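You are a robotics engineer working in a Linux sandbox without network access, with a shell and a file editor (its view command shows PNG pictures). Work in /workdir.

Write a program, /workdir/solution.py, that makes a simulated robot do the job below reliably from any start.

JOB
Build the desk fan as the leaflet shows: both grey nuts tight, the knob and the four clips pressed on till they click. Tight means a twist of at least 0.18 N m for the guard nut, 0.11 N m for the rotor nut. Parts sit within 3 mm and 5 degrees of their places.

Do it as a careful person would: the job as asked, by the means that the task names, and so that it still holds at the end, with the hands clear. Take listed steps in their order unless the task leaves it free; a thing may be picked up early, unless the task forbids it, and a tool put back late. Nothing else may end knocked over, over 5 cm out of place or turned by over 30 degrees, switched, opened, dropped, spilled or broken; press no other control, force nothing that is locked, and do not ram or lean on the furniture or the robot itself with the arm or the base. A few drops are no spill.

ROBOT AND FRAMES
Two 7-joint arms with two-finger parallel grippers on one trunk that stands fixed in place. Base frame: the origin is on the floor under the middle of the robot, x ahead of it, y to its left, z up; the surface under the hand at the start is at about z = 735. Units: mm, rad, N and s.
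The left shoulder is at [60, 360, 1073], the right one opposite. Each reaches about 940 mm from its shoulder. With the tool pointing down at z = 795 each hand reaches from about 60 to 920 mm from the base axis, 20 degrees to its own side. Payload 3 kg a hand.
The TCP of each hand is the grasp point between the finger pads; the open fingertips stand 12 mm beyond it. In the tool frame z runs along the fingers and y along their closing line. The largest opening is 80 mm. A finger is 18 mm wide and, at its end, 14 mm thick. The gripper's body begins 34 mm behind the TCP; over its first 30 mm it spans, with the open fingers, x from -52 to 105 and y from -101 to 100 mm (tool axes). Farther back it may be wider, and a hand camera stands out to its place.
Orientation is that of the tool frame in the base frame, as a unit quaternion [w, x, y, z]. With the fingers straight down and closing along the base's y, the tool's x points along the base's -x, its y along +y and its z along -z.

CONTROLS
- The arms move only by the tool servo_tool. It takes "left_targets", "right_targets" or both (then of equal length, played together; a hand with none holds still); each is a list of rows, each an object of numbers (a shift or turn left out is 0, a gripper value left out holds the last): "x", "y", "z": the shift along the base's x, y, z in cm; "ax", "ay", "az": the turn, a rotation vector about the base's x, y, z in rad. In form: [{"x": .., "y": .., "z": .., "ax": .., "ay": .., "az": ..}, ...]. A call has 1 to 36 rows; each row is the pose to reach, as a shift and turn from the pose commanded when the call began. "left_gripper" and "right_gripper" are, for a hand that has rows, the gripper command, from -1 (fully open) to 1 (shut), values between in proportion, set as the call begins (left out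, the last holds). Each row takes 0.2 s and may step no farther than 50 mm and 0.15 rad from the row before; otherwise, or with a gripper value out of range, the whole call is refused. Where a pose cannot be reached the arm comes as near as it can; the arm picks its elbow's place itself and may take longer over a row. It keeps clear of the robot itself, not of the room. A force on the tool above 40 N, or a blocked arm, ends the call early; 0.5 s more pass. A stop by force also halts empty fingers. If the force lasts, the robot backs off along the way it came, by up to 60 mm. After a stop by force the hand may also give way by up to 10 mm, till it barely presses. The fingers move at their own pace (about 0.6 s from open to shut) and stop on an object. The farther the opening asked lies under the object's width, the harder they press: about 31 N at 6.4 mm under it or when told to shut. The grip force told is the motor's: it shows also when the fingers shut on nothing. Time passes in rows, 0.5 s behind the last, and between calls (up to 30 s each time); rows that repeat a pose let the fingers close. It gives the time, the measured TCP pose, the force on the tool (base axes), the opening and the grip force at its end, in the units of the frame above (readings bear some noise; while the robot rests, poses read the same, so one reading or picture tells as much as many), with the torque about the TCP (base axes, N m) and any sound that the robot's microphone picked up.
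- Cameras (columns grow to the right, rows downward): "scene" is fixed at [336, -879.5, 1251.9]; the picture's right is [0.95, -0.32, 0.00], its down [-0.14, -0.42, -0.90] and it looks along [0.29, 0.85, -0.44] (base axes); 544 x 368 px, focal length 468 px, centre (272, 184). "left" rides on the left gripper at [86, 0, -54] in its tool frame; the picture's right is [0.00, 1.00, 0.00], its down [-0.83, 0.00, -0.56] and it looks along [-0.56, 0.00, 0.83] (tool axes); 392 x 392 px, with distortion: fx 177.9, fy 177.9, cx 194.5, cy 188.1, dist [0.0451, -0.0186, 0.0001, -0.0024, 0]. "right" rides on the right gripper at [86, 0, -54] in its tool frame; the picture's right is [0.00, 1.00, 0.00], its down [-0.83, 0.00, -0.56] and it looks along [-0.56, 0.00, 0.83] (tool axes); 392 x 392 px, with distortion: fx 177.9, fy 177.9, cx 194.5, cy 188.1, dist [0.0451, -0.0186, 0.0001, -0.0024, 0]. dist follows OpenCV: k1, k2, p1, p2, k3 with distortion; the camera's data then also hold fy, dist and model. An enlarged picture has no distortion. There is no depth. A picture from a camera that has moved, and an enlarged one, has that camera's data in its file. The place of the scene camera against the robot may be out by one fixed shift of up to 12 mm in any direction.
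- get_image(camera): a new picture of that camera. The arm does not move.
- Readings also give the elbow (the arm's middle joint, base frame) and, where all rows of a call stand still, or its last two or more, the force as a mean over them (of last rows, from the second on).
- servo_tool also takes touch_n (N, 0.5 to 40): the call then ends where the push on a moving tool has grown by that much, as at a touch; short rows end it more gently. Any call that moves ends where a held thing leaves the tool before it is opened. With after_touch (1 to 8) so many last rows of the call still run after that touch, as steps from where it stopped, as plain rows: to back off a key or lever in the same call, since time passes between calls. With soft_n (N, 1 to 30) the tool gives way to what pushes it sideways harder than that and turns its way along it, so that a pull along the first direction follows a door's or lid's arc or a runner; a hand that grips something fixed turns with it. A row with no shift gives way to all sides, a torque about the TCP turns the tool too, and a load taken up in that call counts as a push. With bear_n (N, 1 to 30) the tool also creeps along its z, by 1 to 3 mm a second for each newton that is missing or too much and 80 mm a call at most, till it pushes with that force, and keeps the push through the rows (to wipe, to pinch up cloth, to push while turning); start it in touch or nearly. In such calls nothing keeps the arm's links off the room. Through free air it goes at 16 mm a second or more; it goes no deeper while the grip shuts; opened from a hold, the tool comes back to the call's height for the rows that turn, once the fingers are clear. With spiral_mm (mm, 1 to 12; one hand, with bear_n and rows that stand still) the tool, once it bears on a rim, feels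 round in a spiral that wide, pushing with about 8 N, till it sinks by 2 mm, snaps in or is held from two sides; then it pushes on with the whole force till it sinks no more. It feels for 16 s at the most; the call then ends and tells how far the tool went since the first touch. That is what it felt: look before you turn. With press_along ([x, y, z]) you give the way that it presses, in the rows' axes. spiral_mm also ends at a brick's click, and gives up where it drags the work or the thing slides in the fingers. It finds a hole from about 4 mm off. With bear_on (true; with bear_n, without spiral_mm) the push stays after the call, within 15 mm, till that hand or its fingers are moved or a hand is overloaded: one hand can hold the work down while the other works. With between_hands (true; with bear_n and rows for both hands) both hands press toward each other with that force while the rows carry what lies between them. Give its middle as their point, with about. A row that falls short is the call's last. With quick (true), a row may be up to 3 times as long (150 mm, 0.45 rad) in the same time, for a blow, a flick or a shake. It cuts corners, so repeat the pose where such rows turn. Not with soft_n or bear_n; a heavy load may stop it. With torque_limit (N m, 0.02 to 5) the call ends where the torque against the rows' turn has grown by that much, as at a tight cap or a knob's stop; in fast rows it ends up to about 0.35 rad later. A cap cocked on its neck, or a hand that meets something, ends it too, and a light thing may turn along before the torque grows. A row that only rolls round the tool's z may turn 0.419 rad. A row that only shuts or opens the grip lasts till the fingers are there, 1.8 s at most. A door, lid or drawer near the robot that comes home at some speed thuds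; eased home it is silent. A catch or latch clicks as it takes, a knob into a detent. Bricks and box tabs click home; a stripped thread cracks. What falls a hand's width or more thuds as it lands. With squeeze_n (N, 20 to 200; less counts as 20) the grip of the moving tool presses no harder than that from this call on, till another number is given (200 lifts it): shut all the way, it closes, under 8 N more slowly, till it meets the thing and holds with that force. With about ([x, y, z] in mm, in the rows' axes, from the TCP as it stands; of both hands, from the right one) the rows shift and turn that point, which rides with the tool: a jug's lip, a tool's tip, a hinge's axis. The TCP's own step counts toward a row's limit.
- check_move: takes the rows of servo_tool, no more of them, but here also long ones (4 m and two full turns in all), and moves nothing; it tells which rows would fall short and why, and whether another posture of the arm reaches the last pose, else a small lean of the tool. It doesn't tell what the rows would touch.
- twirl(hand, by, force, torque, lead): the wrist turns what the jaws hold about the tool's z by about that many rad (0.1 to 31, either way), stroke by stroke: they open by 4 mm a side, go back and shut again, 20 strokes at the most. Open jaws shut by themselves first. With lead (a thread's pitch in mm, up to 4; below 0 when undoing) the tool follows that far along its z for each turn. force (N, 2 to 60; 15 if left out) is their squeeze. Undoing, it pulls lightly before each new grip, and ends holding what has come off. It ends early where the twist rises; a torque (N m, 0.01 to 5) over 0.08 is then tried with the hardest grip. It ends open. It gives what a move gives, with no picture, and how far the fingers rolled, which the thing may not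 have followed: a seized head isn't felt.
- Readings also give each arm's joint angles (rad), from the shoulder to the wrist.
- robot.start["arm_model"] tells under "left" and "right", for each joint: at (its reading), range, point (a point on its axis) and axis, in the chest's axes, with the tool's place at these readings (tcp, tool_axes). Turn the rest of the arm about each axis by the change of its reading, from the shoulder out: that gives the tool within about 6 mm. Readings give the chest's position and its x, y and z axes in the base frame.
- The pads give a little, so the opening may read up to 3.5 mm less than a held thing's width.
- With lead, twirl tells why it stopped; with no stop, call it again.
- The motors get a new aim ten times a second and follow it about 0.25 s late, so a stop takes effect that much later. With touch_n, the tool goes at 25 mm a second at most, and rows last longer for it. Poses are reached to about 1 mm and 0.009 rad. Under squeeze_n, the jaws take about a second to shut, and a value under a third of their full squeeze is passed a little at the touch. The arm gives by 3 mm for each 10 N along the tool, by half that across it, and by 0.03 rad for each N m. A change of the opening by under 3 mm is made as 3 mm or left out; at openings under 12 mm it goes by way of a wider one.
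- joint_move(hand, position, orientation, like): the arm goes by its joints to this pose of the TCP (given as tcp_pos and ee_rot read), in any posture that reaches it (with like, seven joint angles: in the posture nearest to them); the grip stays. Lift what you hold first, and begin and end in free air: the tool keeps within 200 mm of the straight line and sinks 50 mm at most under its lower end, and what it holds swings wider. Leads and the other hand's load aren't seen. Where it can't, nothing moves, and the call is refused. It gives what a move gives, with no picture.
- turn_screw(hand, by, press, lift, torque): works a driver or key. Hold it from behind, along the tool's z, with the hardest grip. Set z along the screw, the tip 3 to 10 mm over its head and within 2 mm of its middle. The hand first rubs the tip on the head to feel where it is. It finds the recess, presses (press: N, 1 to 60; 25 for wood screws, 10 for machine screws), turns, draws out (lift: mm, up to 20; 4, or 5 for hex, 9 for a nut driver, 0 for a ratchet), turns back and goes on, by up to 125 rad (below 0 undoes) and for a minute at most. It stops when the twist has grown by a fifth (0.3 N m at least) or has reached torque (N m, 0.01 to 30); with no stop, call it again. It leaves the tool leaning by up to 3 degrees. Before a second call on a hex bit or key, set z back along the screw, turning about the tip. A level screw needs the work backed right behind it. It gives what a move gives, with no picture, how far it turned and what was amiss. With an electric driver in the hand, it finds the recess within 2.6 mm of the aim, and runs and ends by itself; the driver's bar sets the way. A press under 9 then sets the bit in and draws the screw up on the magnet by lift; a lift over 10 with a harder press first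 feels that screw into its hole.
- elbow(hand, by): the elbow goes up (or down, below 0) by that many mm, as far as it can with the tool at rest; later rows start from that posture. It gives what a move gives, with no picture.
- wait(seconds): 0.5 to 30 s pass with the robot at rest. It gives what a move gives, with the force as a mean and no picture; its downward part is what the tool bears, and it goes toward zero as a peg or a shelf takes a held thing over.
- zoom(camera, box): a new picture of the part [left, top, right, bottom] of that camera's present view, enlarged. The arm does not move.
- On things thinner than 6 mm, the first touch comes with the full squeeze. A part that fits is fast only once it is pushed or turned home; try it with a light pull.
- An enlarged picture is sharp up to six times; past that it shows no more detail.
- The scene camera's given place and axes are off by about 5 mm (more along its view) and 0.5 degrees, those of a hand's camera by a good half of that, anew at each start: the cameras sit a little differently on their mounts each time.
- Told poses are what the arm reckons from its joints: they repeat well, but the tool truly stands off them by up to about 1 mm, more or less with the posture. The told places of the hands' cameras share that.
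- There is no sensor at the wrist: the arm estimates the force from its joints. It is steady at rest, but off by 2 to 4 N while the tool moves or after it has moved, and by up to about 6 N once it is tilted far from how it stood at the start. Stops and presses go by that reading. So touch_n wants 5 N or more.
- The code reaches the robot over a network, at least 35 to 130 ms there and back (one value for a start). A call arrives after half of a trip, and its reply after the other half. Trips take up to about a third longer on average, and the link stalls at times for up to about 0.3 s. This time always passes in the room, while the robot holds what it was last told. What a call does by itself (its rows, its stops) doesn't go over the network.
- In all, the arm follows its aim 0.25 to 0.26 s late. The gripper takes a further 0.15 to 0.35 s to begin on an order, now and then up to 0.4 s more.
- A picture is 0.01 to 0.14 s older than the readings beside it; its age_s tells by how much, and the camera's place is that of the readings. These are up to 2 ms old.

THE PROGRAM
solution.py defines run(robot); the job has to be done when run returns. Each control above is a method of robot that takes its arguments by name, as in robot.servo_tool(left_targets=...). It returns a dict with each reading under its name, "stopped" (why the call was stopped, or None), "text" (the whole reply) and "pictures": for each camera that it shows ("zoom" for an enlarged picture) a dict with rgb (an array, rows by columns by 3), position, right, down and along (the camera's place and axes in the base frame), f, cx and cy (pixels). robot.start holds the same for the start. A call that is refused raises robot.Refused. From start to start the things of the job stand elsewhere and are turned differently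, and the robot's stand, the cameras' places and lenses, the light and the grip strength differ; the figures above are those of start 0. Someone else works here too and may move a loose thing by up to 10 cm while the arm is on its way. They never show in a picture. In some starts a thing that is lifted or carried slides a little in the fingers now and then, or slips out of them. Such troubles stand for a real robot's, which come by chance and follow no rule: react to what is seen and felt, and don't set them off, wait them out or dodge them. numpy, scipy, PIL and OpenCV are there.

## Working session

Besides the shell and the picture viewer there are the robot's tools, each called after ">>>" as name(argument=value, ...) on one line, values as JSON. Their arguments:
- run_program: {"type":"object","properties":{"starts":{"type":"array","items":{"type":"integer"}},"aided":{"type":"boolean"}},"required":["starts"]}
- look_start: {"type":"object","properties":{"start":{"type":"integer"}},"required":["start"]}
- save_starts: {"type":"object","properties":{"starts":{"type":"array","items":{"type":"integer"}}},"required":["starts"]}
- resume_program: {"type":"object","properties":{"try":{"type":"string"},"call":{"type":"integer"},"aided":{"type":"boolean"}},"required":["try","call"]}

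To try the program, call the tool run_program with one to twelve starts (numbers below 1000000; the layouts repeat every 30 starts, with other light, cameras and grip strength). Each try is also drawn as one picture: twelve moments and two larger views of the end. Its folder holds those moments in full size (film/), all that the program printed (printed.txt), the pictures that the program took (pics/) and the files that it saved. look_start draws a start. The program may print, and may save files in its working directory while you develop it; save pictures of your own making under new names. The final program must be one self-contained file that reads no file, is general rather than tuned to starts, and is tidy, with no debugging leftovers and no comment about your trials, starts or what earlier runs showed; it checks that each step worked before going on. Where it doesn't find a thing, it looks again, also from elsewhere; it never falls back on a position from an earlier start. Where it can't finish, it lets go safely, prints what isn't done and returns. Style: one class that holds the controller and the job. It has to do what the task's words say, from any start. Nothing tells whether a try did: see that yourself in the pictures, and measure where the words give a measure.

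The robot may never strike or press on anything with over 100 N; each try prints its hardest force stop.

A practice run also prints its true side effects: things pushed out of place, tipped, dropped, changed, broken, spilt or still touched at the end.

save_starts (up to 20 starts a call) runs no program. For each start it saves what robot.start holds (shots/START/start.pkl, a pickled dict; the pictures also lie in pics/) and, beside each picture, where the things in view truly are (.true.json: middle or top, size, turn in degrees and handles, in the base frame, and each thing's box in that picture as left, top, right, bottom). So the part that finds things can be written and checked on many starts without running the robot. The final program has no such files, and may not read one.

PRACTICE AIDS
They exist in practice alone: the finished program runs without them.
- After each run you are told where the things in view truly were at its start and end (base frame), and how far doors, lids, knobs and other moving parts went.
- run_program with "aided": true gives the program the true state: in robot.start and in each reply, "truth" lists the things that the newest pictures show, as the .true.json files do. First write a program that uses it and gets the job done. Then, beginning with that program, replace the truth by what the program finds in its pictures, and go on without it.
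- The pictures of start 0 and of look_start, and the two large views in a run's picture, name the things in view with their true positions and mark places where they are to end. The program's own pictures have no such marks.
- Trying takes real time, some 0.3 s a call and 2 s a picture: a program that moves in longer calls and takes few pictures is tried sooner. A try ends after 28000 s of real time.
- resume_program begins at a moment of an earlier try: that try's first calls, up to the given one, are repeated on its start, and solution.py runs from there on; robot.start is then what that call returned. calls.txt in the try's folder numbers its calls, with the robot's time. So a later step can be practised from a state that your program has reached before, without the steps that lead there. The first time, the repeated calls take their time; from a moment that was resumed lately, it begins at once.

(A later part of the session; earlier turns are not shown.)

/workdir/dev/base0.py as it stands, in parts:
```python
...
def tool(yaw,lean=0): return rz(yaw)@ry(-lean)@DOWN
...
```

View /workdir/v/a.png

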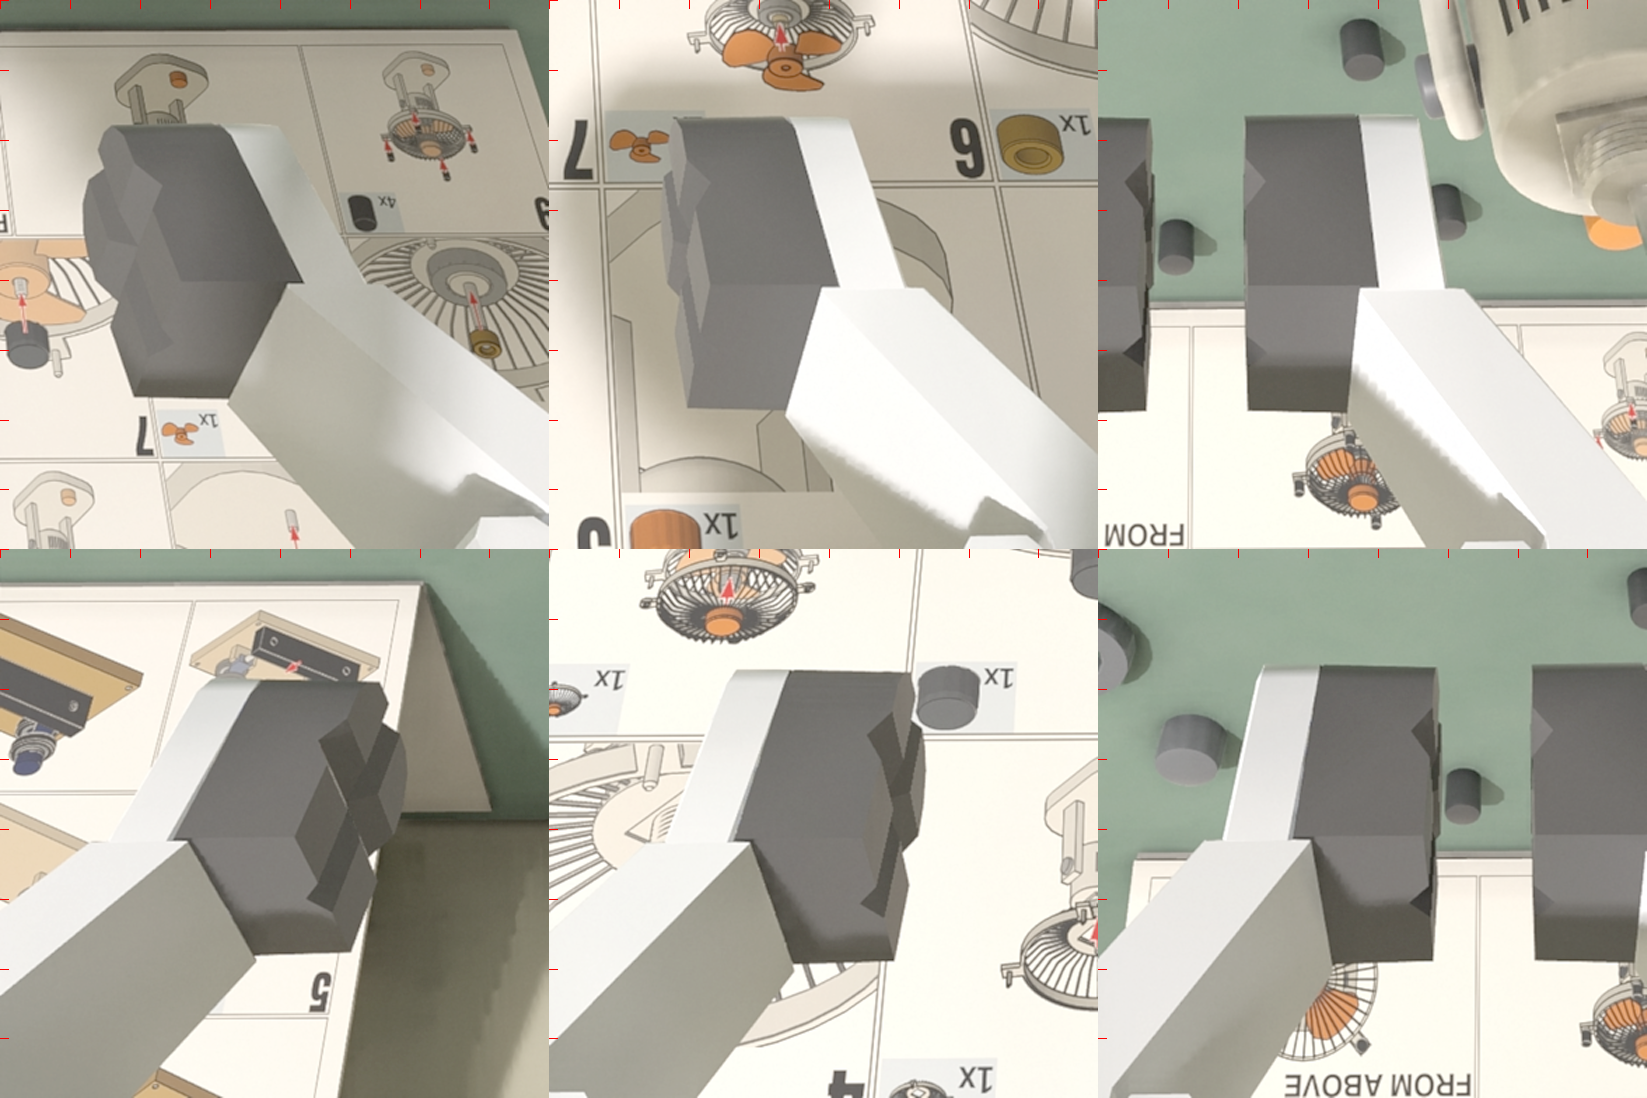

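```bash
cd /workdir; python3 - <<'EOF'
import pickle,numpy as np,cv2
rows=[]
for h in ('left','right'):
  ims=[]
  for s in [0, 1, 2, 3, 6, 9, 10, 14, 16, 21, 25, 27]:
    L=pickle.load(open(f'/workdir/runs/006_start{s}/log.pkl','rb'))
    F=[l for l in L if l['tag']=='finger' and l['hand']==h]
    im=F[2]['pic']['rgb'].copy()
    cv2.drawMarker(im,(205,205),(255,0,0),0,30,1)
    cv2.putText(im,f'{h} {s}',(5,20),0,.7,(0,0,255),2)
    ims.append(cv2.resize(im,None,fx=.65,fy=.65,interpolation=cv2.INTER_AREA))
  rows+= [np.hstack(ims[:6]),np.hstack(ims[6:])]
cv2.imwrite('/workdir/v/a.png',np.vstack(rows)[...,::-1])
EOF
```

```text
(no output)
```

View /workdir/v/a.png

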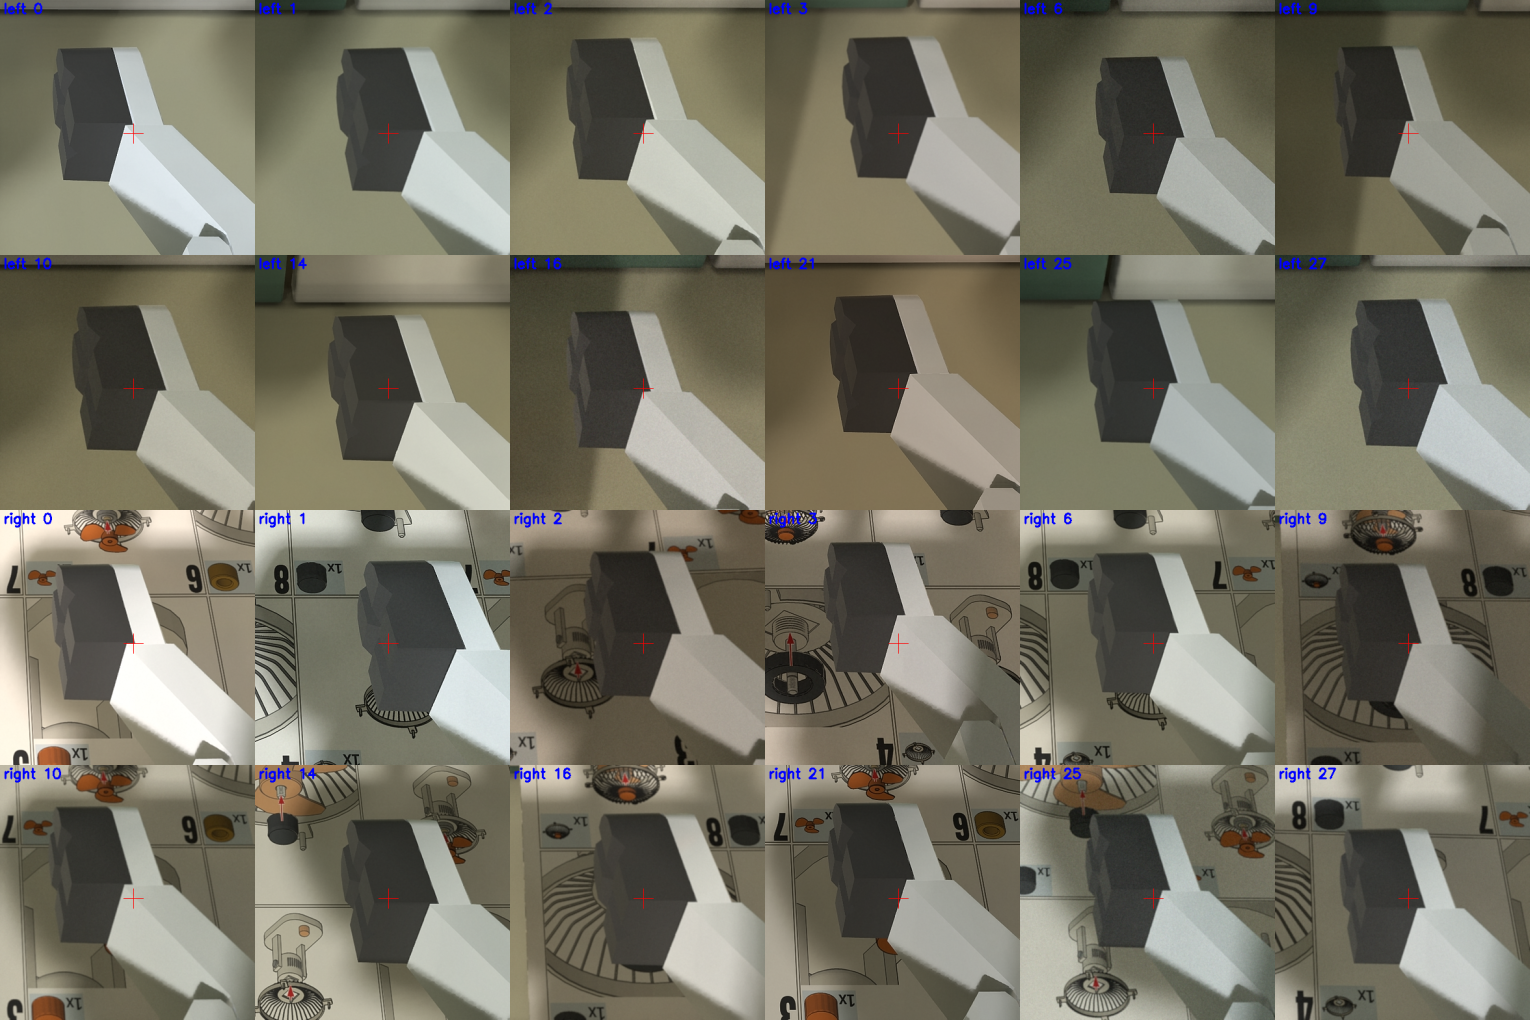

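```bash
cd /workdir; mkdir -p src; cat > src/core.py <<'EOF'
import math
from types import SimpleNamespace

import cv2
import numpy as np
from scipy.spatial.transform import Rotation

TABLE = 735.0
UP = np.array([0.0, 0.0, 1.0])
DOWN = np.diag([-1.0, 1.0, -1.0])
MOUNT_AT = np.array([86.0, 0.0, -54.0])
MOUNT_AXES = np.array([[0.0, -0.8269, -0.5624], [1.0, 0.0, 0.0], [0.0, -0.5624, 0.8269]])

# Kinds of edge: weights on the change of log colour from the inside outwards.
ANY, LIGHT, DARK, ORANGE, ON_MAT = range(5)
EDGE_WEIGHTS = np.array([[0, 0, 0], [-.5, -.1, -.4], [.33, .33, .33], [-.7, .3, .4], [-1.5, 2, -.5]])


def turn(vector):
    return Rotation.from_rotvec(vector).as_matrix()


def turn_of(matrix):
    return Rotation.from_matrix(matrix).as_rotvec()


def spin(angle):
    return turn([0.0, 0.0, angle])


def heading(angle):
    return np.array([math.cos(angle), math.sin(angle), 0.0])


def pose(at, axes=None):
    return SimpleNamespace(at=np.array(at, float), axes=np.eye(3) if axes is None else axes)


def place(frame, points):
    """Points of a frame, in that frame's parent."""
    return frame.at + np.asarray(points, float) @ frame.axes.T


def within(frame, points):
    """Points of a frame's parent, in that frame."""
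    return (np.asarray(points, float) - frame.at) @ frame.axes


def chain(outer, inner):
    return pose(place(outer, inner.at), outer.axes @ inner.axes)


def inverse(frame):
    return pose(-frame.at @ frame.axes, frame.axes.T)


def make_view(picture, camera):
    """A picture with its camera's pose, and its smoothed log colours."""
    smooth = cv2.GaussianBlur(picture["rgb"].astype(np.float32), (0, 0), 0.9)
    return SimpleNamespace(at=camera.at, axes=camera.axes, f=picture["f"], rgb=picture["rgb"],
                           centre=np.array([picture["cx"], picture["cy"]]) - 0.5,
                           log=np.log(smooth + 12.0), hidden=None)


def project(view, points):
    local = within(view, points)
    return view.centre + view.f * local[..., :2] / np.maximum(local[..., 2:], 1.0)


def on_level(view, pixels, z):
    """Where the rays of these pixels meet the level z."""
    flat = (np.asarray(pixels, float) - view.centre) / view.f
    rays = np.concatenate([flat, np.ones_like(flat[..., :1])], -1) @ view.axes.T
    return view.at + rays * (z - view.at[2]) / np.minimum(rays[..., 2:], -0.05)


def sample(image, pixels, border=cv2.BORDER_REPLICATE):
    grid = pixels.reshape(pixels.shape[0], -1, 2).astype(np.float32)
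    values = cv2.remap(image, grid, None, cv2.INTER_LINEAR, borderMode=border)
    return values.reshape(pixels.shape[:-1] + image.shape[2:])


def in_sight(view, pixels, margin=3):
    rows, columns = view.rgb.shape[:2]
    seen = np.all((pixels > margin) & (pixels < np.array([columns, rows]) - 1 - margin), -1)
    if view.hidden is not None:
        spots = np.clip(pixels, 0, [columns - 1, rows - 1]).astype(int)
        seen &= view.hidden[spots[..., 1], spots[..., 0]] == 0
    return seen


# An edge is an array of rows: point (3), tangent (3), kind.  Seen from the camera,
# the thing lies to the left of the tangent.
def line(start, end, kind, count=12):
    start, end = np.array(start, float), np.array(end, float)
    points = start + np.linspace(0, 1, count)[:, None] * (end - start)
    tangent = (end - start) / np.linalg.norm(end - start)
    return np.column_stack([points, np.tile(tangent, (count, 1)), np.full(count, kind)])


def ring(radius, z, kind, count=48, centre=(0.0, 0.0), hole=False):
    a = np.linspace(0, 2 * math.pi, count, endpoint=False)
    way = -1.0 if hole else 1.0
    return np.column_stack([centre[0] + radius * np.cos(a), centre[1] + radius * np.sin(a),
                            np.full(count, z), -way * np.sin(a), way * np.cos(a),
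                            np.zeros(count), np.full(count, kind)])


def solid(profile, centre=(0.0, 0.0)):
    """Surface points of a round body, from its (radius, z) profile."""
    return np.vstack([ring(radius, z, ANY, 72, centre)[:, :3] for radius, z in profile])


def silhouette(view, frame, points, kind, count=64):
    """The outline of the convex body that these points of the frame span."""
    pixels = project(view, place(frame, points))
    order = cv2.convexHull(pixels.astype(np.float32), clockwise=True, returnPoints=False)[:, 0]
    order = np.append(order, order[0])
    run = np.append(0, np.cumsum(np.linalg.norm(np.diff(pixels[order], axis=0), axis=1)))
    stops = (np.arange(count) + 0.5) * run[-1] / count

    def along(where):
        return np.column_stack([np.interp(where % run[-1], run, points[order, k]) for k in range(3)])

    tangents = along(stops + run[-1] / 300) - along(stops - run[-1] / 300)
    tangents /= np.linalg.norm(tangents, axis=1, keepdims=True) + 1e-9
    return np.column_stack([along(stops), tangents, np.full(count, kind)])


def edge_pixels(view, frame, edge):
    """Where an edge's points show, and its outward normals there."""
    pixels = project(view, place(frame, edge[:, :3]))
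    step = project(view, place(frame, edge[:, :3] + 0.05 * edge[:, 3:6])) - pixels
    step /= np.linalg.norm(step, axis=1, keepdims=True) + 1e-9
    return pixels, np.column_stack([-step[:, 1], step[:, 0]])


def edge_strength(view, pixels, normals, kinds, reach):
    """The strength of each point's kind of edge, pixel by pixel along its normal."""
    across = np.arange(-reach - 2, reach + 3)[None, :, None, None] * normals[:, None, None]
    sideways = np.arange(-2, 3)[None, None, :, None] * (normals[:, ::-1] * [1, -1])[:, None, None]
    colours = sample(view.log, pixels[:, None, None] + across + sideways).mean(2)
    change = colours[:, 2:] - colours[:, :-2]
    signed = np.einsum("nsc,nc->ns", change, EDGE_WEIGHTS[kinds])
    return np.where((kinds == ANY)[:, None], np.linalg.norm(change, axis=2) / 1.7, signed)


def find_edges(view, pixels, normals, kinds, reach):
    """How far along its normal each point's edge lies, and whether there is one."""
    strength = edge_strength(view, pixels, normals, kinds, reach)
    middle, before, after = strength[:, 1:-1], strength[:, :-2], strength[:, 2:]
    offsets = np.arange(-reach, reach + 1)
    peaks = np.where((middle >= before) & (middle > after), np.minimum(middle, 0.25 + 0.2 * middle), 0)
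    best = np.argmax(peaks * (1 - 0.5 * (offsets / reach) ** 2), axis=1)
    rows = np.arange(len(best))
    a, b, c = before[rows, best], middle[rows, best], after[rows, best]
    found = peaks[rows, best] > 0.025
    return offsets[best] + np.where(found, 0.5 * (a - c) / np.minimum(a - 2 * b + c, -1e-6), 0), found


def nudged(frame, step):
    return pose(frame.at + step[:3], turn(step[3:]) @ frame.axes)


def fit_pose(views, outline, guess, freedom, reaches=(4.0, 2.5, 1.5, 1.0, 0.7, 0.7)):
    """Lay a model's edges on those of the pictures.

    outline(view, frame) gives the edges that the view should show, freedom how far the
    three shifts and three turns may stray from the guess, and reaches how far (mm) each
    round searches.  The result also holds its support: the share of the edges found.
    """
    freedom = np.array(freedom, float) + 1e-5
    total = np.zeros(6)
    frame, support = guess, 0.0
    for reach_mm in reaches:
        slopes, misses, scales, hits = [], [], [], []
        for view in views:
            edge = outline(view, frame)
            pixels, normals = edge_pixels(view, frame, edge)
            seen = in_sight(view, pixels)
            if seen.sum() < 4:
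                continue
            edge, pixels, normals = edge[seen], pixels[seen], normals[seen]
            per_mm = view.f / np.median(within(view, place(frame, edge[:, :3]))[:, 2])
            reach = max(3, int(round(reach_mm * per_mm)))
            miss, found = find_edges(view, pixels, normals, edge[:, 6].astype(int), reach)
            moved = [project(view, place(nudged(frame, 1e-3 * unit), edge[:, :3])) for unit in np.eye(6)]
            slopes.append(np.column_stack([np.sum((m - pixels) * normals, 1) * 1e3 for m in moved])[found])
            misses.append(miss[found])
            scales.append(np.tile([max(1.0, reach / 4), max(1.5, 0.4 * per_mm)], (found.sum(), 1)))
            hits.append(len(found))
        if not hits or sum(map(len, misses)) < 8:
            support = 0.0
            break
        slope, miss, scale = np.vstack(slopes), np.concatenate(misses), np.vstack(scales)
        step = np.zeros(6)
        for widen in (4.0, 2.0, 1.4, 1.0, 1.0, 1.0):
            weight = 0.15 / (1 + ((miss - slope @ step) / (widen * scale[:, 0])) ** 2) ** 2
            step = np.linalg.solve(slope.T @ (slope * weight[:, None]) + np.diag(freedom ** -2),
                                   slope.T @ (weight * miss) - total * freedom ** -2)
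        total += step
        frame = nudged(guess, total)
        support = np.sum(np.abs(miss - slope @ step) < scale[:, 1]) / sum(hits)
    return SimpleNamespace(at=frame.at, axes=frame.axes, support=float(support))


def best_shift(view, frame, edge, reach):
    """The shift of the picture (pixels, up to reach) that lays an edge on most of its like."""
    pixels, normals = edge_pixels(view, frame, edge)
    smooth = cv2.GaussianBlur(view.log, (0, 0), 1.5)
    pad = reach + 1
    slopes = [np.pad(cv2.Sobel(smooth, cv2.CV_32F, dx, 1 - dx, scale=0.5), ((pad, pad), (pad, pad), (0, 0)))
              for dx in (1, 0)]
    score = np.zeros((2 * reach + 1, 2 * reach + 1), np.float32)
    seen = in_sight(view, pixels)
    for (u, v), normal, kind in zip(np.round(pixels[seen]).astype(int), normals[seen], edge[seen, 6].astype(int)):
        window = np.s_[v + 1:v + 2 * pad, u + 1:u + 2 * pad]
        change = slopes[0][window] * normal[0] + slopes[1][window] * normal[1]
        strength = np.linalg.norm(change, axis=2) / 1.7 if kind == ANY else change @ EDGE_WEIGHTS[kind]
        score += np.tanh(strength / 0.3)
    v, u = np.unravel_index(np.argmax(score), score.shape)
    return np.array([u - reach, v - reach], float)
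EOF
cat > tools/dv.py <<'EOF'
import sys,pickle
sys.path.insert(0,'/workdir/src');sys.path.insert(0,'/workdir/tools')
from core import *
def told(pic): return pose(pic['position'],np.array([pic['right'],pic['down'],pic['along']],float).T)
def ortho(M):
    u,_,v=np.linalg.svd(M);return u@v
def toolpose(l): return pose(l['p'],ortho(told(l['pic']).axes@MOUNT_AXES.T))
def draw(view,items,scale=2,text='',gamma=.7):
    im=cv2.resize(view.rgb,None,fx=scale,fy=scale,interpolation=cv2.INTER_CUBIC)
    im=(255*(im/255.)**gamma).astype(np.uint8)
    for frame,edge,*col in items:
        px,n=edge_pixels(view,frame,edge); ok=in_sight(view,px)
        for p,nn in zip(px[ok],n[ok]):
            q=(p+.5)*scale-.5
            cv2.circle(im,tuple(np.round(q*16).astype(int)),18,col[0] if col else (255,0,0),-1,cv2.LINE_AA,4)
    cv2.putText(im,text,(4,16),0,.55,(255,255,0),1,cv2.LINE_AA)
    return im
def sheet(ims,out,cols=4):
    h=max(i.shape[0] for i in ims);w=max(i.shape[1] for i in ims)
    M=np.zeros((h*((len(ims)+cols-1)//cols),w*cols,3),np.uint8)
    for k,i in enumerate(ims): M[k//cols*h:k//cols*h+i.shape[0],k%cols*w:k%cols*w+i.shape[1]]=i
    cv2.imwrite(out,M[...,::-1])
EOF
cat > dev/finger0.py <<'EOF'
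import sys;sys.path.insert(0,'/workdir/tools')
from dv import *
from scipy.optimize import least_squares
L=pickle.load(open('/workdir/runs/006_start0/log.pkl','rb'))
F=[l for l in L if l['tag']=='finger' and l['hand']=='right']
cl={0:[(219,124),(304,282),(287,284),(231,398)],2:[(788-549,118),(839-549,287),(822-549,288),(788-549,410)],4:[(1359-1098,115),(1379-1098,287),(1360-1098,288),(1348-1098,411)],
    1:[(263,681-549),(172,839-549),(189,841-549),(251,954-549)],3:[(791-549,671-549),(734-549,839-549),(750-549,841-549),(789-549,962-549)],5:[(1321-1098,665-549),(1294-1098,838-549),(1311-1098,840-549),(1332-1098,962-549)]}
def res(x):
    cam=nudged(pose(MOUNT_AT,MOUNT_AXES),x[:6]); P=x[6:].reshape(4,3); r=[]
    for k,c in cl.items():
        s=1 if k%2==0 else -1
        v=make_view(F[k]['pic'],cam)
        r.append((project(v,(P+[0,F[k]['w']/2,0])*[1,s,1])-np.array(c)/1.4).ravel())
    return np.concatenate(r+[x[:3]/3,x[3:6]/.005,[(P[1,0]+P[3,0])/.3,(P[0,2]-11.5)/.5]])
x0=np.r_[np.zeros(6),9,8,12,9,8,-6,9,7,-6,-9,7,-6]
s=least_squares(res,x0);print(s.x[:6],s.x[6:].reshape(4,3),np.round(s.fun,1))
EOF
python3 dev/finger0.py
```

```text
[ 2.24326216e+00  2.41648961e+00 -2.50945244e-01 -3.97029987e-03
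  2.50347585e-04  1.40641837e-03] [[ 6.86857195  9.5811254  11.50696975]
 [ 8.26804657  9.33284699 -4.78221189]
 [ 8.12498775  8.07731148 -4.82570097]
 [-8.27926278  8.03441115 -5.16205055]] [ 0.5  0.6 -0.7  0.4 -0.2  0.1  0.3 -0.3  0.6  0.  -0.2 -0.7 -0.4 -0.1
  0.2 -1.1  0.   0.3 -0.5 -0.2  0.5  0.4 -0.   0.3  0.3 -0.9 -0.3 -0.
 -0.6 -0.4 -0.4 -0.   0.6 -0.4 -0.6  0.7  0.5  0.4  1.5  0.5  0.1  0.4
 -0.4 -0.1  0.  -0.4 -0.6  0.5  0.7  0.8 -0.1 -0.8  0.1  0.3 -0.   0. ]
```

```bash
cd /workdir; cat >> dev/finger0.py <<'EOF'
cam=nudged(pose(MOUNT_AT,MOUNT_AXES),s.x[:6])
segs={'S6':{0:[(278,126),(367,285)],2:[(848-549,118),(906-549,288)],4:[(1417-1098,116),(1444-1098,288)]},
'S7':{0:[(386,285),(549,420)],2:[(924-549,289),(1098-549,452)],4:[(1464-1098,290),(1647-1098,497)]},
'S8':{0:[(228,403),(356,548)],2:[(786-549,416),(915-549,548)],4:[(1347-1098,416),(1443-1098,548)]}}
for n,d in segs.items():
    def r(x):
        P=x.reshape(2,3);o=[]
        for k,c in d.items():
            v=make_view(F[k]['pic'],cam);q=project(v,P+[0,F[k]['w']/2,0]);c=np.array(c)/1.4
            t=(c[1]-c[0])/np.linalg.norm(c[1]-c[0]);o+=list((q-c[0])@[-t[1],t[0]])
            if k==2:o+=list((q-c)@t)
        return o
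    z=least_squares(r,[8,10,0,8,15,-10.]);print(n,z.x.round(2),np.round(z.fun,1))
EOF
python3 dev/finger0.py | tail -3
```

```text
S6 [ 7.75 14.27 10.77  8.66 13.99 -5.22] [-0.1 -0.3  0.2  0.6 -0.  -0.  -0.1 -0.3]
S7 [  8.84  15.29  -5.38   7.65  23.29 -16.28] [ 0.1 -1.  -0.2  1.9  0.  -0.   0.1 -0.9]
S8 [ -9.53   8.12  -5.07 -13.79  16.11 -13.58] [ 0.4 -4.  -0.8  8.   0.1 -0.8  0.4 -4.2]
```

```bash
cd /workdir; cat > dev/finger1.py <<'EOF'
import sys;sys.path.insert(0,'/workdir/tools')
from dv import *
from scipy.optimize import least_squares
from scipy.sparse import lil_matrix
# +y finger; inside (left of tangent on screen)
base=np.array([[6.87,8.3,11.5,6.87,2.5,11.5],   # tip: heading left, pad below
 [8.2,9.35,-4.0,7.15,9.53,8.3],                 # side: heading up, pad on left
 [-7.2,8.03,-5.14,7.0,8.07,-4.85],              # back
 [-8.28,2.0,-5.16,-8.28,7.0,-5.16],             # far edge heading right
 [8.6,14.0,-4.0,7.9,14.22,8.0],
 [7.7,23,-15.9,8.8,15.9,-6.2]]).reshape(-1,2,3)
kinds=[DARK,DARK,DARK,DARK,ANY,ANY]
SEG=np.stack([base,(base*[1,-1,1])[:,::-1]])
def edge(SEG,side,w):
    return np.vstack([line(a+[0,(1-2*side)*w/2,0],b+[0,(1-2*side)*w/2,0],k,10) for (a,b),k in zip(SEG[side],kinds)])
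cams=[]
import glob
for f in sorted(glob.glob('/workdir/runs/006_start*/log.pkl')):
    L=pickle.load(open(f,'rb'))
    for h in ('left','right'):
        F=[l for l in L if l['tag']=='finger' and l['hand']==h]
        V=[]
        for k,l in enumerate(F):
            v=make_view(l['pic'],pose(MOUNT_AT,MOUNT_AXES));v.side=k%2;v.w=l['w'];V.append(v)
        cams.append((f.split('/')[-2]+h,V))
T=[]
for n,V in cams:
    sh=np.array([best_shift(v,pose([0,0,0]),edge(SEG,v.side,v.w)[:40],110)/v.f*92 for v in V])
    dz=-(sh[0,0]-sh[1,0])/96*92
    g=pose(MOUNT_AXES@[*np.median(sh,0),dz])
    t=fit_pose(V,lambda v,f:edge(SEG,v.side,v.w),g,[3,3,3,.005,.005,.005],(2,1.5,1,.7,.5,.5))
    T.append(t)
S0=SEG.copy()
X=np.array([np.r_[t.at,turn_of(t.axes)] for t in T])
for it in range(3):
    obs=[]
    for i,(n,V) in enumerate(cams):
        fr=pose(X[i,:3],turn(X[i,3:]))
        for v in V:
            e=edge(SEG,v.side,v.w);px,nr=edge_pixels(v,fr,e);m,ok=find_edges(v,px,nr,e[:,6].astype(int),5 if it==0 else 3);ok&=in_sight(v,px)
            obs.append((i,v,(px+nr*m[:,None])[ok],nr[ok],ok))
    N=len(cams)
    tt=np.linspace(0,1,10)[None,:,None]
    def res(x):
        Xx=x[:6*N].reshape(N,6);S=x[6*N:].reshape(S0.shape);r=[]
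        P=(S[:,:,:1]*(1-tt)+S[:,:,1:]*tt).reshape(2,-1,3)
        fr=[pose(a[:3],turn(a[3:])) for a in Xx]
        for i,v,q,nr,ok in obs:
            r.append(np.sum((project(v,place(fr[i],P[v.side][ok]+[0,(1-2*v.side)*v.w/2,0]))-q)*nr,1)/.5)
        d=S-S0; dirs=S0[:,:,1:]-S0[:,:,:1];dirs/=np.linalg.norm(dirs,axis=-1,keepdims=True)
        sym=(S[0]-(S[1]*[1,-1,1])[:,::-1])
        return np.concatenate(r+[(Xx/[3,3,3,.01,.01,.01]).ravel(),d.ravel()/1.0,(d*dirs).sum(-1).ravel()/.05,sym.ravel()/.1])
    s=least_squares(res,np.r_[X.ravel(),SEG.ravel()],loss='soft_l1',max_nfev=8,x_scale=np.r_[np.tile([1,1,1,.01,.01,.01],N),np.ones(SEG.size)])
    X=s.x[:6*N].reshape(N,6);SEG=s.x[6*N:].reshape(S0.shape)
    print(it,np.median(np.abs(s.fun))*.5,s.cost)
np.set_printoptions(suppress=True,precision=2,linewidth=150)
print(SEG.reshape(2,-1,6))
C=[]
for i,(n,V) in enumerate(cams):
    c=chain(inverse(pose(X[i,:3],turn(X[i,3:]))),pose(MOUNT_AT,MOUNT_AXES))
    C.append(np.r_[c.at,turn_of(c.axes@MOUNT_AXES.T)*1000]);print(n,C[-1],round(T[i].support,2))
C=np.array(C);print(C[::2].mean(0),C[1::2].mean(0),C.std(0))
pickle.dump((SEG,X),open('/workdir/dev/finger.pkl','wb'))
sheet([draw(v,[(pose(X[i,:3],turn(X[i,3:])),edge(SEG,v.side,v.w))],1) for i in (1,3) for v in cams[i][1]],'/workdir/v/a.png')
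EOF
time python3 dev/finger1.py
```

```text
0 0.28413981725755505 3547.7060561803246
1 0.25236478789108646 2920.6363665807216
2 0.24631158135779252 2781.558138018953
[[[  7.07   8.3   11.34   6.98   2.5   11.25]
  [  8.46   9.4   -3.98   8.37   9.45   8.4 ]
  [ -7.2    8.04  -5.3    7.01   8.03  -5.32]
  [ -9.     2.    -4.87  -9.09   7.    -4.95]
  [  8.8   14.15  -4.     8.3   14.35   8.02]
  [  9.37  22.34 -16.58   8.54  16.11  -6.01]]

 [[  6.97  -2.5   11.19   7.04  -8.3   11.3 ]
  [  8.29  -9.4    8.4    8.33  -9.43  -3.99]
  [  7.01  -7.96  -5.3   -7.2   -7.93  -5.3 ]
  [ -9.11  -7.    -4.95  -9.02  -2.    -4.86]
  [  7.98 -14.44   8.     8.2  -14.44  -4.03]
  [  8.37 -16.17  -5.96   9.39 -22.24 -16.64]]]
006_start0left [ 88.55   2.85 -56.32   6.45  -0.62   0.75] 1.0
006_start0right [ 88.55   2.67 -54.54  -3.13  -0.26   2.6 ] 0.99
006_start1left [ 83.    -1.8  -51.6    1.09  -0.32   0.95] 1.0
006_start1right [ 80.03  -5.01 -48.75  -0.36   1.57   0.39] 0.99
006_start10left [ 82.93  -0.38 -50.83  -0.01  -1.52  -3.09] 0.99
006_start10right [ 85.68   2.82 -54.66  -2.13  -5.16  -5.56] 0.94
006_start14left [ 84.22  -0.27 -49.6   -0.05  -2.91  -0.63] 0.99
006_start14right [ 84.17  -2.65 -51.22   2.64   0.4    1.94] 0.99
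006_start16left [ 87.68   1.95 -53.79   3.08  -0.05  -2.21] 1.0
006_start16right [ 79.5   -1.27 -45.44   0.06  -1.55   2.74] 0.39
006_start2left [ 82.18   2.23 -53.06   0.11  -0.61  -4.67] 1.0
006_start2right [ 80.94  -0.68 -51.85   0.55   3.24  -1.56] 0.97
006_start21left [ 84.92  -0.27 -55.05  -5.75   1.76  -3.15] 1.0
006_start21right [ 85.95  -0.3  -55.87  -4.2   -3.32  -5.26] 0.95
006_start25left [ 83.3    1.06 -52.14   1.93  -2.23   3.56] 0.99
006_start25right [ 88.64  -0.15 -56.35   0.78   2.11   1.19] 1.0
006_start27left [ 80.42  -1.01 -50.9   -0.21   4.33  -6.39] 0.99
006_start27right [ 90.55  -0.13 -54.47  -6.05   4.     3.7 ] 1.0
006_start3left [ 82.26  -1.51 -53.51  -1.57   0.79  -0.16] 1.0
006_start3right [ 87.76   0.79 -58.73   1.09  -4.14  -0.58] 0.99
006_start6left [ 88.11  -1.62 -53.75   2.73  -1.    -0.07] 0.99
006_start6right [ 84.17   0.23 -53.3   -1.73  -2.6    2.2 ] 0.99
006_start9left [ 89.65   1.03 -58.07   2.39   3.42   0.43] 1.0
006_start9right [ 86.79   1.44 -53.97   4.92   1.63  -1.94] 0.97
[ 84.77   0.19 -53.22   0.85   0.09  -1.22] [ 85.23  -0.19 -53.26  -0.63  -0.34  -0.01] [3.17 1.83 2.92 2.95 2.51 2.86]
real	0m17.569s
user	0m20.839s
sys	0m0.614s
```

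View /workdir/v/a.png

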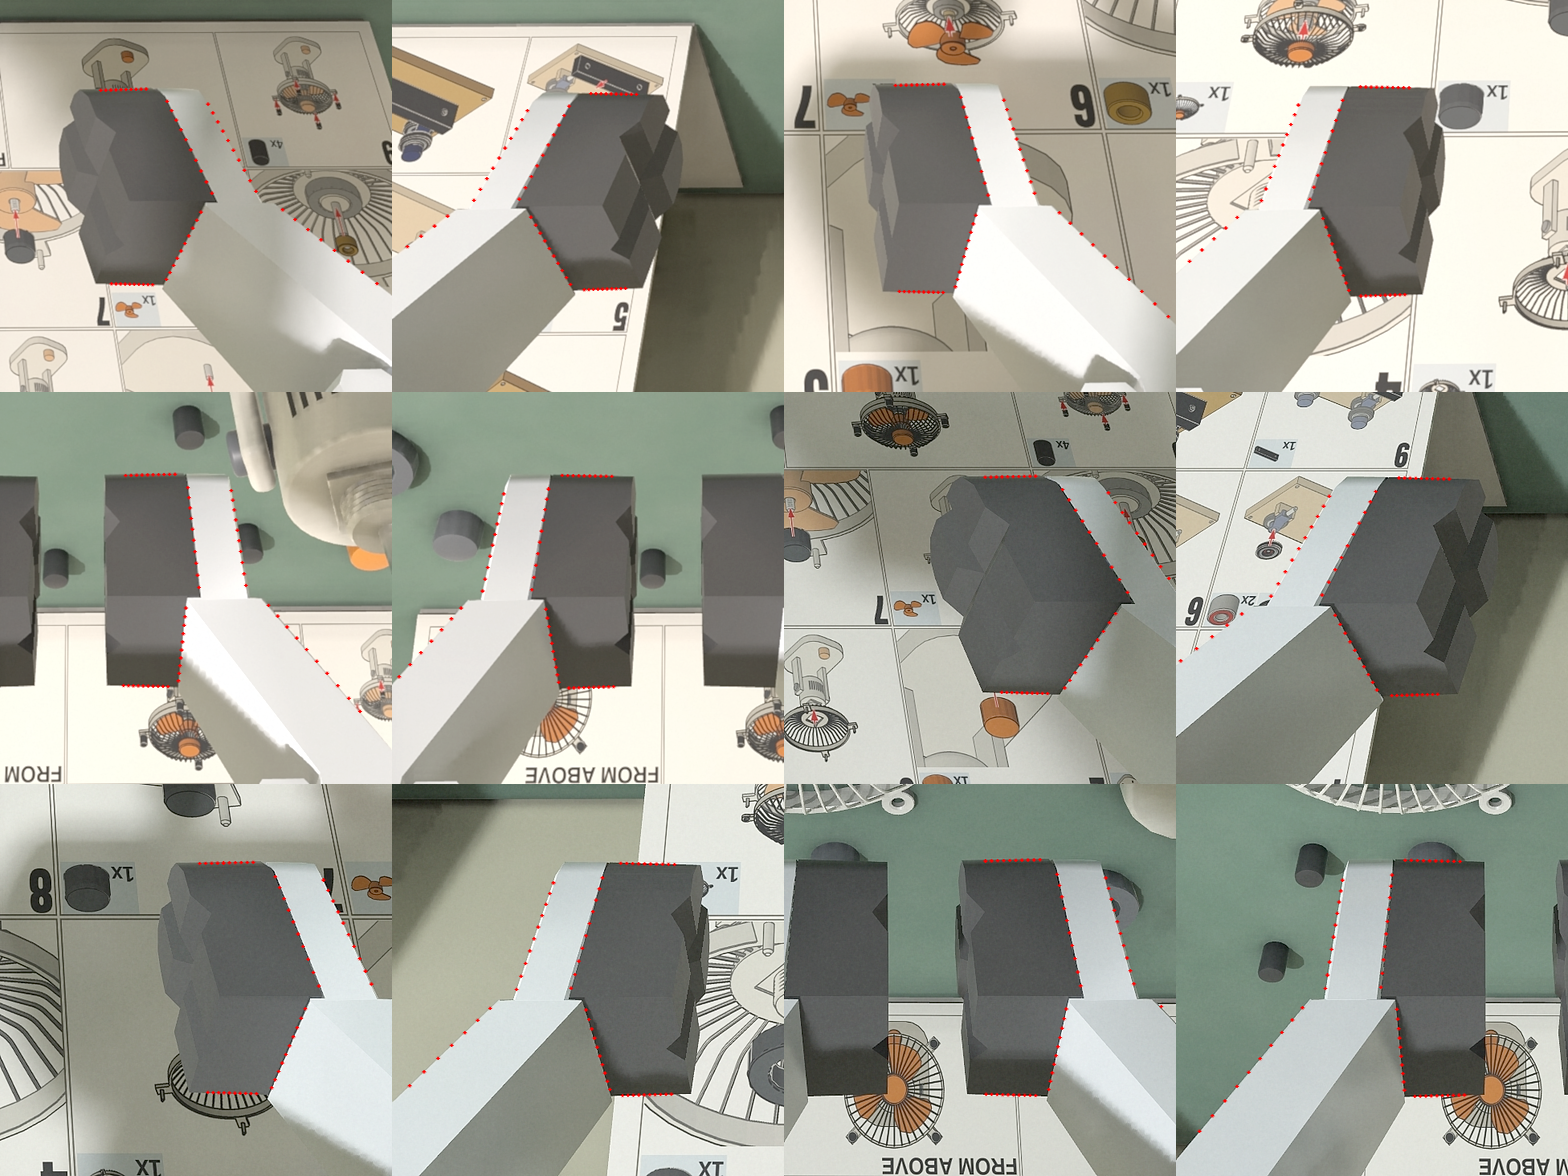

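```bash
cd /workdir; cat > dev/geo0.py <<'EOF'
import sys;sys.path.insert(0,'/workdir/tools')
from dv import *
np.set_printoptions(suppress=True,precision=2,linewidth=150)
MNT={'left':pose([88.55,2.85,-56.32],turn(np.array([6.45,-.62,.75])/1e3)@ortho(MOUNT_AXES)),'right':pose([88.55,2.67,-54.54],turn(np.array([-3.13,-.26,2.6])/1e3)@ortho(MOUNT_AXES))}
def load(f):
    L=pickle.load(open(f,'rb'));V=[]
    for l in L:
        v=make_view(l['pic'],chain(toolpose(l),MNT[l['hand']]));v.tool=toolpose(l);v.tag=l['tag'];v.hand=l['hand'];V.append(v)
    return V
V4=load('/workdir/runs/004_start0/log.pkl');V5=load('/workdir/runs/005_start0/log.pkl')
def tri(obs):
    A=np.zeros((3,3));b=np.zeros(3);Ds=[]
    for v,uv in obs:
        d=v.axes@np.r_[(np.array(uv)-v.centre)/v.f,1];d/=np.linalg.norm(d);M=np.eye(3)-np.outer(d,d);A+=M;b+=M@v.at;Ds.append((M,v.at))
    P=np.linalg.solve(A,b);return P,np.array([np.linalg.norm(M@(P-c)) for M,c in Ds])
if __name__=='__main__':
    print('shaft',tri([(V4[0],(175,267)),(V4[2],(177,299)),(V4[3],(156,282)),(V4[9],(203,275)),(V4[12],(204,297)),(V4[15],(174,213))]))
    print('boss',tri([(V4[0],(99,105)),(V4[2],(102,97)),(V4[15],(107,125))]),tri([(V4[0],(222,69)),(V4[2],(228,62)),(V4[15],(220,85))]),tri([(V4[0],(256,181)),(V4[15],(246,206))]))
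    print('pin',tri([(V4[16],(1315-1176,858-784)),(V4[18],(150,1360-1176)),(V4[20],(928-784,1372-1176))]))
    def rect(v,z,c,half,res):
        g=np.mgrid[-half:half:res,-half:half:res];P=np.stack([c[0]+g[0],c[1]+g[1],0*g[0]+z],-1)
        return sample(v.rgb,project(v,P),cv2.BORDER_CONSTANT)
    k=1/.85
    t=lambda i,x,y:(V5[i],((x%333.2)*k,(y%333.2)*k))
    print('peg',tri([t(43,1469,200),t(55,1504,538)]))
    print('hole',tri([t(40,439,103),t(52,566,440)]),tri([t(40,439,103),t(52,432,565)]),tri([t(40,439,103),t(52,431,437)]))
    for z in (737,738,739): print([on_level(V5[52],t(52,*q)[1],z) for q in ((431,437),(566,440),(559,568),(432,565))],on_level(V5[52],t(52,636,497)[1],z))
    print('eye',tri([t(2,138,806),t(7,475,833)]))
    print('tab',[on_level(V5[53],t(53,*q)[1],770) for q in ((828,411),(768,492),(944,533),(882,606))])
    print('rotor',tri([t(76,509,1199),t(78,1173,1224)]))
EOF
python3 dev/geo0.py
```

```text
shaft (array([562.81, -97.24, 916.28]), array([0.3 , 0.28, 0.21, 0.44, 0.71, 0.35]))
boss (array([ 552.41, -116.89,  862.69]), array([0.21, 0.21, 0.11])) (array([543.56, -86.06, 860.83]), array([0.51, 0.83, 0.43])) (array([573.1 , -77.39, 863.79]), array([0.7, 0.7]))
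pin (array([ 488.31, -120.25,  765.5 ]), array([0.3 , 0.29, 0.19]))
peg (array([551.49,   9.82, 783.57]), array([0.24, 0.24]))
hole (array([483.47,  72.08, 682.61]), array([22.1, 22.1])) (array([466.32,  66.13, 739.89]), array([0.14, 0.14])) (array([457.34,  56.03, 587.62]), array([1.51, 1.51]))
[array([466.86,  98.34, 737.  ]), array([500.09,  97.73, 737.  ]), array([499.54,  64.27, 737.  ]), array([465.96,  64.94, 737.  ])] [518.4  83.5 737. ]
[array([466.94,  98.62, 738.  ]), array([500.04,  98.01, 738.  ]), array([499.48,  64.69, 738.  ]), array([466.03,  65.35, 738.  ])] [518.27  83.84 738.  ]
[array([467.01,  98.9 , 739.  ]), array([499.98,  98.3 , 739.  ]), array([499.43,  65.1 , 739.  ]), array([466.11,  65.77, 739.  ])] [518.14  84.18 739.  ]
eye (array([ 474.28, -224.57,  737.14]), array([0.08, 0.08]))
tab [array([415.92, 164.34, 770.  ]), array([404.97, 154.19, 770.  ]), array([430.32, 148.87, 770.  ]), array([419.21, 138.88, 770.  ])]
rotor (array([730.67, 128.42, 756.23]), array([0.26, 0.26]))
```

```bash
cd /workdir; cat > dev/geo1.py <<'EOF'
import sys;sys.path.insert(0,'/workdir/dev')
from geo0 import *
from scipy.optimize import least_squares
W=pose([0,0,0])
def fit_shape(views,model,P0,reaches=(2,1.2,.8,.5,.5),pervw=0.3,fixed=(),camfree=None,verbose=True):
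    names=[k for k in P0 if k not in fixed];x=np.r_[[P0[k] for k in names],np.zeros(6)]
    keys=[tuple(np.round(v.tool.at/3))+tuple(np.round(v.tool.axes[0],1)) for v in views];uk=sorted(set(keys));vi=[uk.index(k) for k in keys]
    x=np.r_[x,np.zeros(3*len(uk))];n=len(names)
    def par(x): return SimpleNamespace(**{**P0,**dict(zip(names,x))})
    def vw(v,x,i):
        m=nudged(MNT[v.hand],x[n:n+6]*[1,1,1,.001,.001,.001]);c=chain(v.tool,m)
        return SimpleNamespace(**{**vars(v),'at':c.at+x[n+6+3*vi[i]:n+9+3*vi[i]],'axes':c.axes})
    x0=x.copy()
    for rc in reaches:
        obs=[]
        for i,v in enumerate(views):
            u=vw(v,x,i);fr,e=model(par(x),u);px,nr=edge_pixels(u,fr,e);pm=u.f/np.median(within(u,place(fr,e[:,:3]))[:,2])
            m,ok=find_edges(u,px,nr,e[:,6].astype(int),max(3,int(rc*pm)));ok&=in_sight(u,px)
            obs.append((px+nr*m[:,None],nr,ok,pm,u))
        def res(y):
            r=[]
            for i,(v,(q,nr,ok,pm,u0)) in enumerate(zip(views,obs)):
                u=vw(v,y,i);fr,e=model(par(y),u0)
                r.append(np.sum((project(u,place(fr,e[:,:3]))-q)*nr,1)[ok]/max(.7,rc*pm/6))
            return np.concatenate(r)
        for _ in range(3):
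            r0=res(x);J=np.column_stack([(res(x+np.eye(len(x))[k]*.02)-r0)/.02 for k in range(len(x))])
            sg=np.r_[np.full(n,2.),camfree or [1e-4]*6,np.full(3*len(uk),pervw)]
            d=np.zeros(len(x))
            for _ in range(6):
                w=.3/(1+(r0+J@d)**2/2)**2
                H=J.T@(J*w[:,None])+np.diag(sg**-2.);d=np.linalg.solve(H,-J.T@(w*r0)-(x-x0)/sg**2)
            x=x+d
    sd=np.sqrt(np.diag(np.linalg.inv(H)))
    if verbose: print(' '.join(f'{k}={v:.2f}({s:.2f})' for k,v,s in zip(names,x,sd)),'\n cam',x[n:n+6],sd[n:n+6],'\n views',x[n+6:].reshape(-1,3).round(2).tolist(),'inl',np.mean(np.abs(r0)<1.5).round(2))
    return par(x),[vw(v,x,i) for i,v in enumerate(views)]
def show(p,U,model,out,scale=1,cols=4): sheet([draw(u,[model(p,u)],scale,u.tag) for u in U],out,cols)
def mv(e,R=np.eye(3),t=(0,0,0)):
    e=e.copy();e[:,:3]=e[:,:3]@R.T+t;e[:,3:6]=e[:,3:6]@R.T;return e
def dome(p,v):
    fr=pose([p.x,p.y,735+p.z],spin(math.radians(p.a)));E=[]
    if v.tag=='domehub':
        E=[ring(p.rh,p.zh,ANY)]
        s=silhouette(v,fr,solid([(p.rh,p.zh),(p.rh2,p.zh2),(p.rh2,p.zh2-8)]),ORANGE);E.append(s[[k for k in range(64)]])
        E[1][E[1][:,2]<p.zh2-7,:3]=[0,0,1e4]
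    else:
        for k in range(4):
            E.append(mv(np.vstack([ring(p.ro,p.ze,ANY,24,(p.R,0))[list(range(0,8))+list(range(17,24))],ring(p.ri,p.ze,ANY,24,(p.R,0))]),spin(k*math.pi/2)))
    return fr,np.vstack(E)
if __name__=='__main__':
    vs=[v for v in V5 if v.tag in('domehub','eye')]
    p,U=fit_shape(vs,dome,dict(x=505,y=-319,z=0,a=108,rh=21,zh=47,rh2=23,zh2=45,R=99,ro=9.5,ri=5.3,ze=4),fixed=('z',),camfree=[1,1,1e-4,2,2,2])
    show(p,[U[i] for i in (0,1,2,3,4,5,6,7,8,10,14,15)],dome,'/workdir/v/a.png')
EOF
time python3 dev/geo1.py
```

```text
x=505.19(0.15) y=-319.20(0.14) a=108.43(0.10) rh=21.00(0.07) zh=46.45(0.40) rh2=22.97(0.08) zh2=44.63(0.41) R=98.99(0.33) ro=8.65(0.03) ri=3.47(0.01) ze=3.46(0.54) 
 cam [ 0.53 -0.07 -0.   -0.57 -0.09 -0.18] [0.29 0.2  0.   0.22 0.34 1.79] 
 views [[-0.08, 0.07, -0.15], [0.08, -0.07, -0.12], [0.08, -0.1, 0.1], [0.09, 0.15, -0.01], [-0.18, -0.04, 0.2]] inl 0.82
real	0m3.702s
user	0m5.245s
sys	0m0.179s
```

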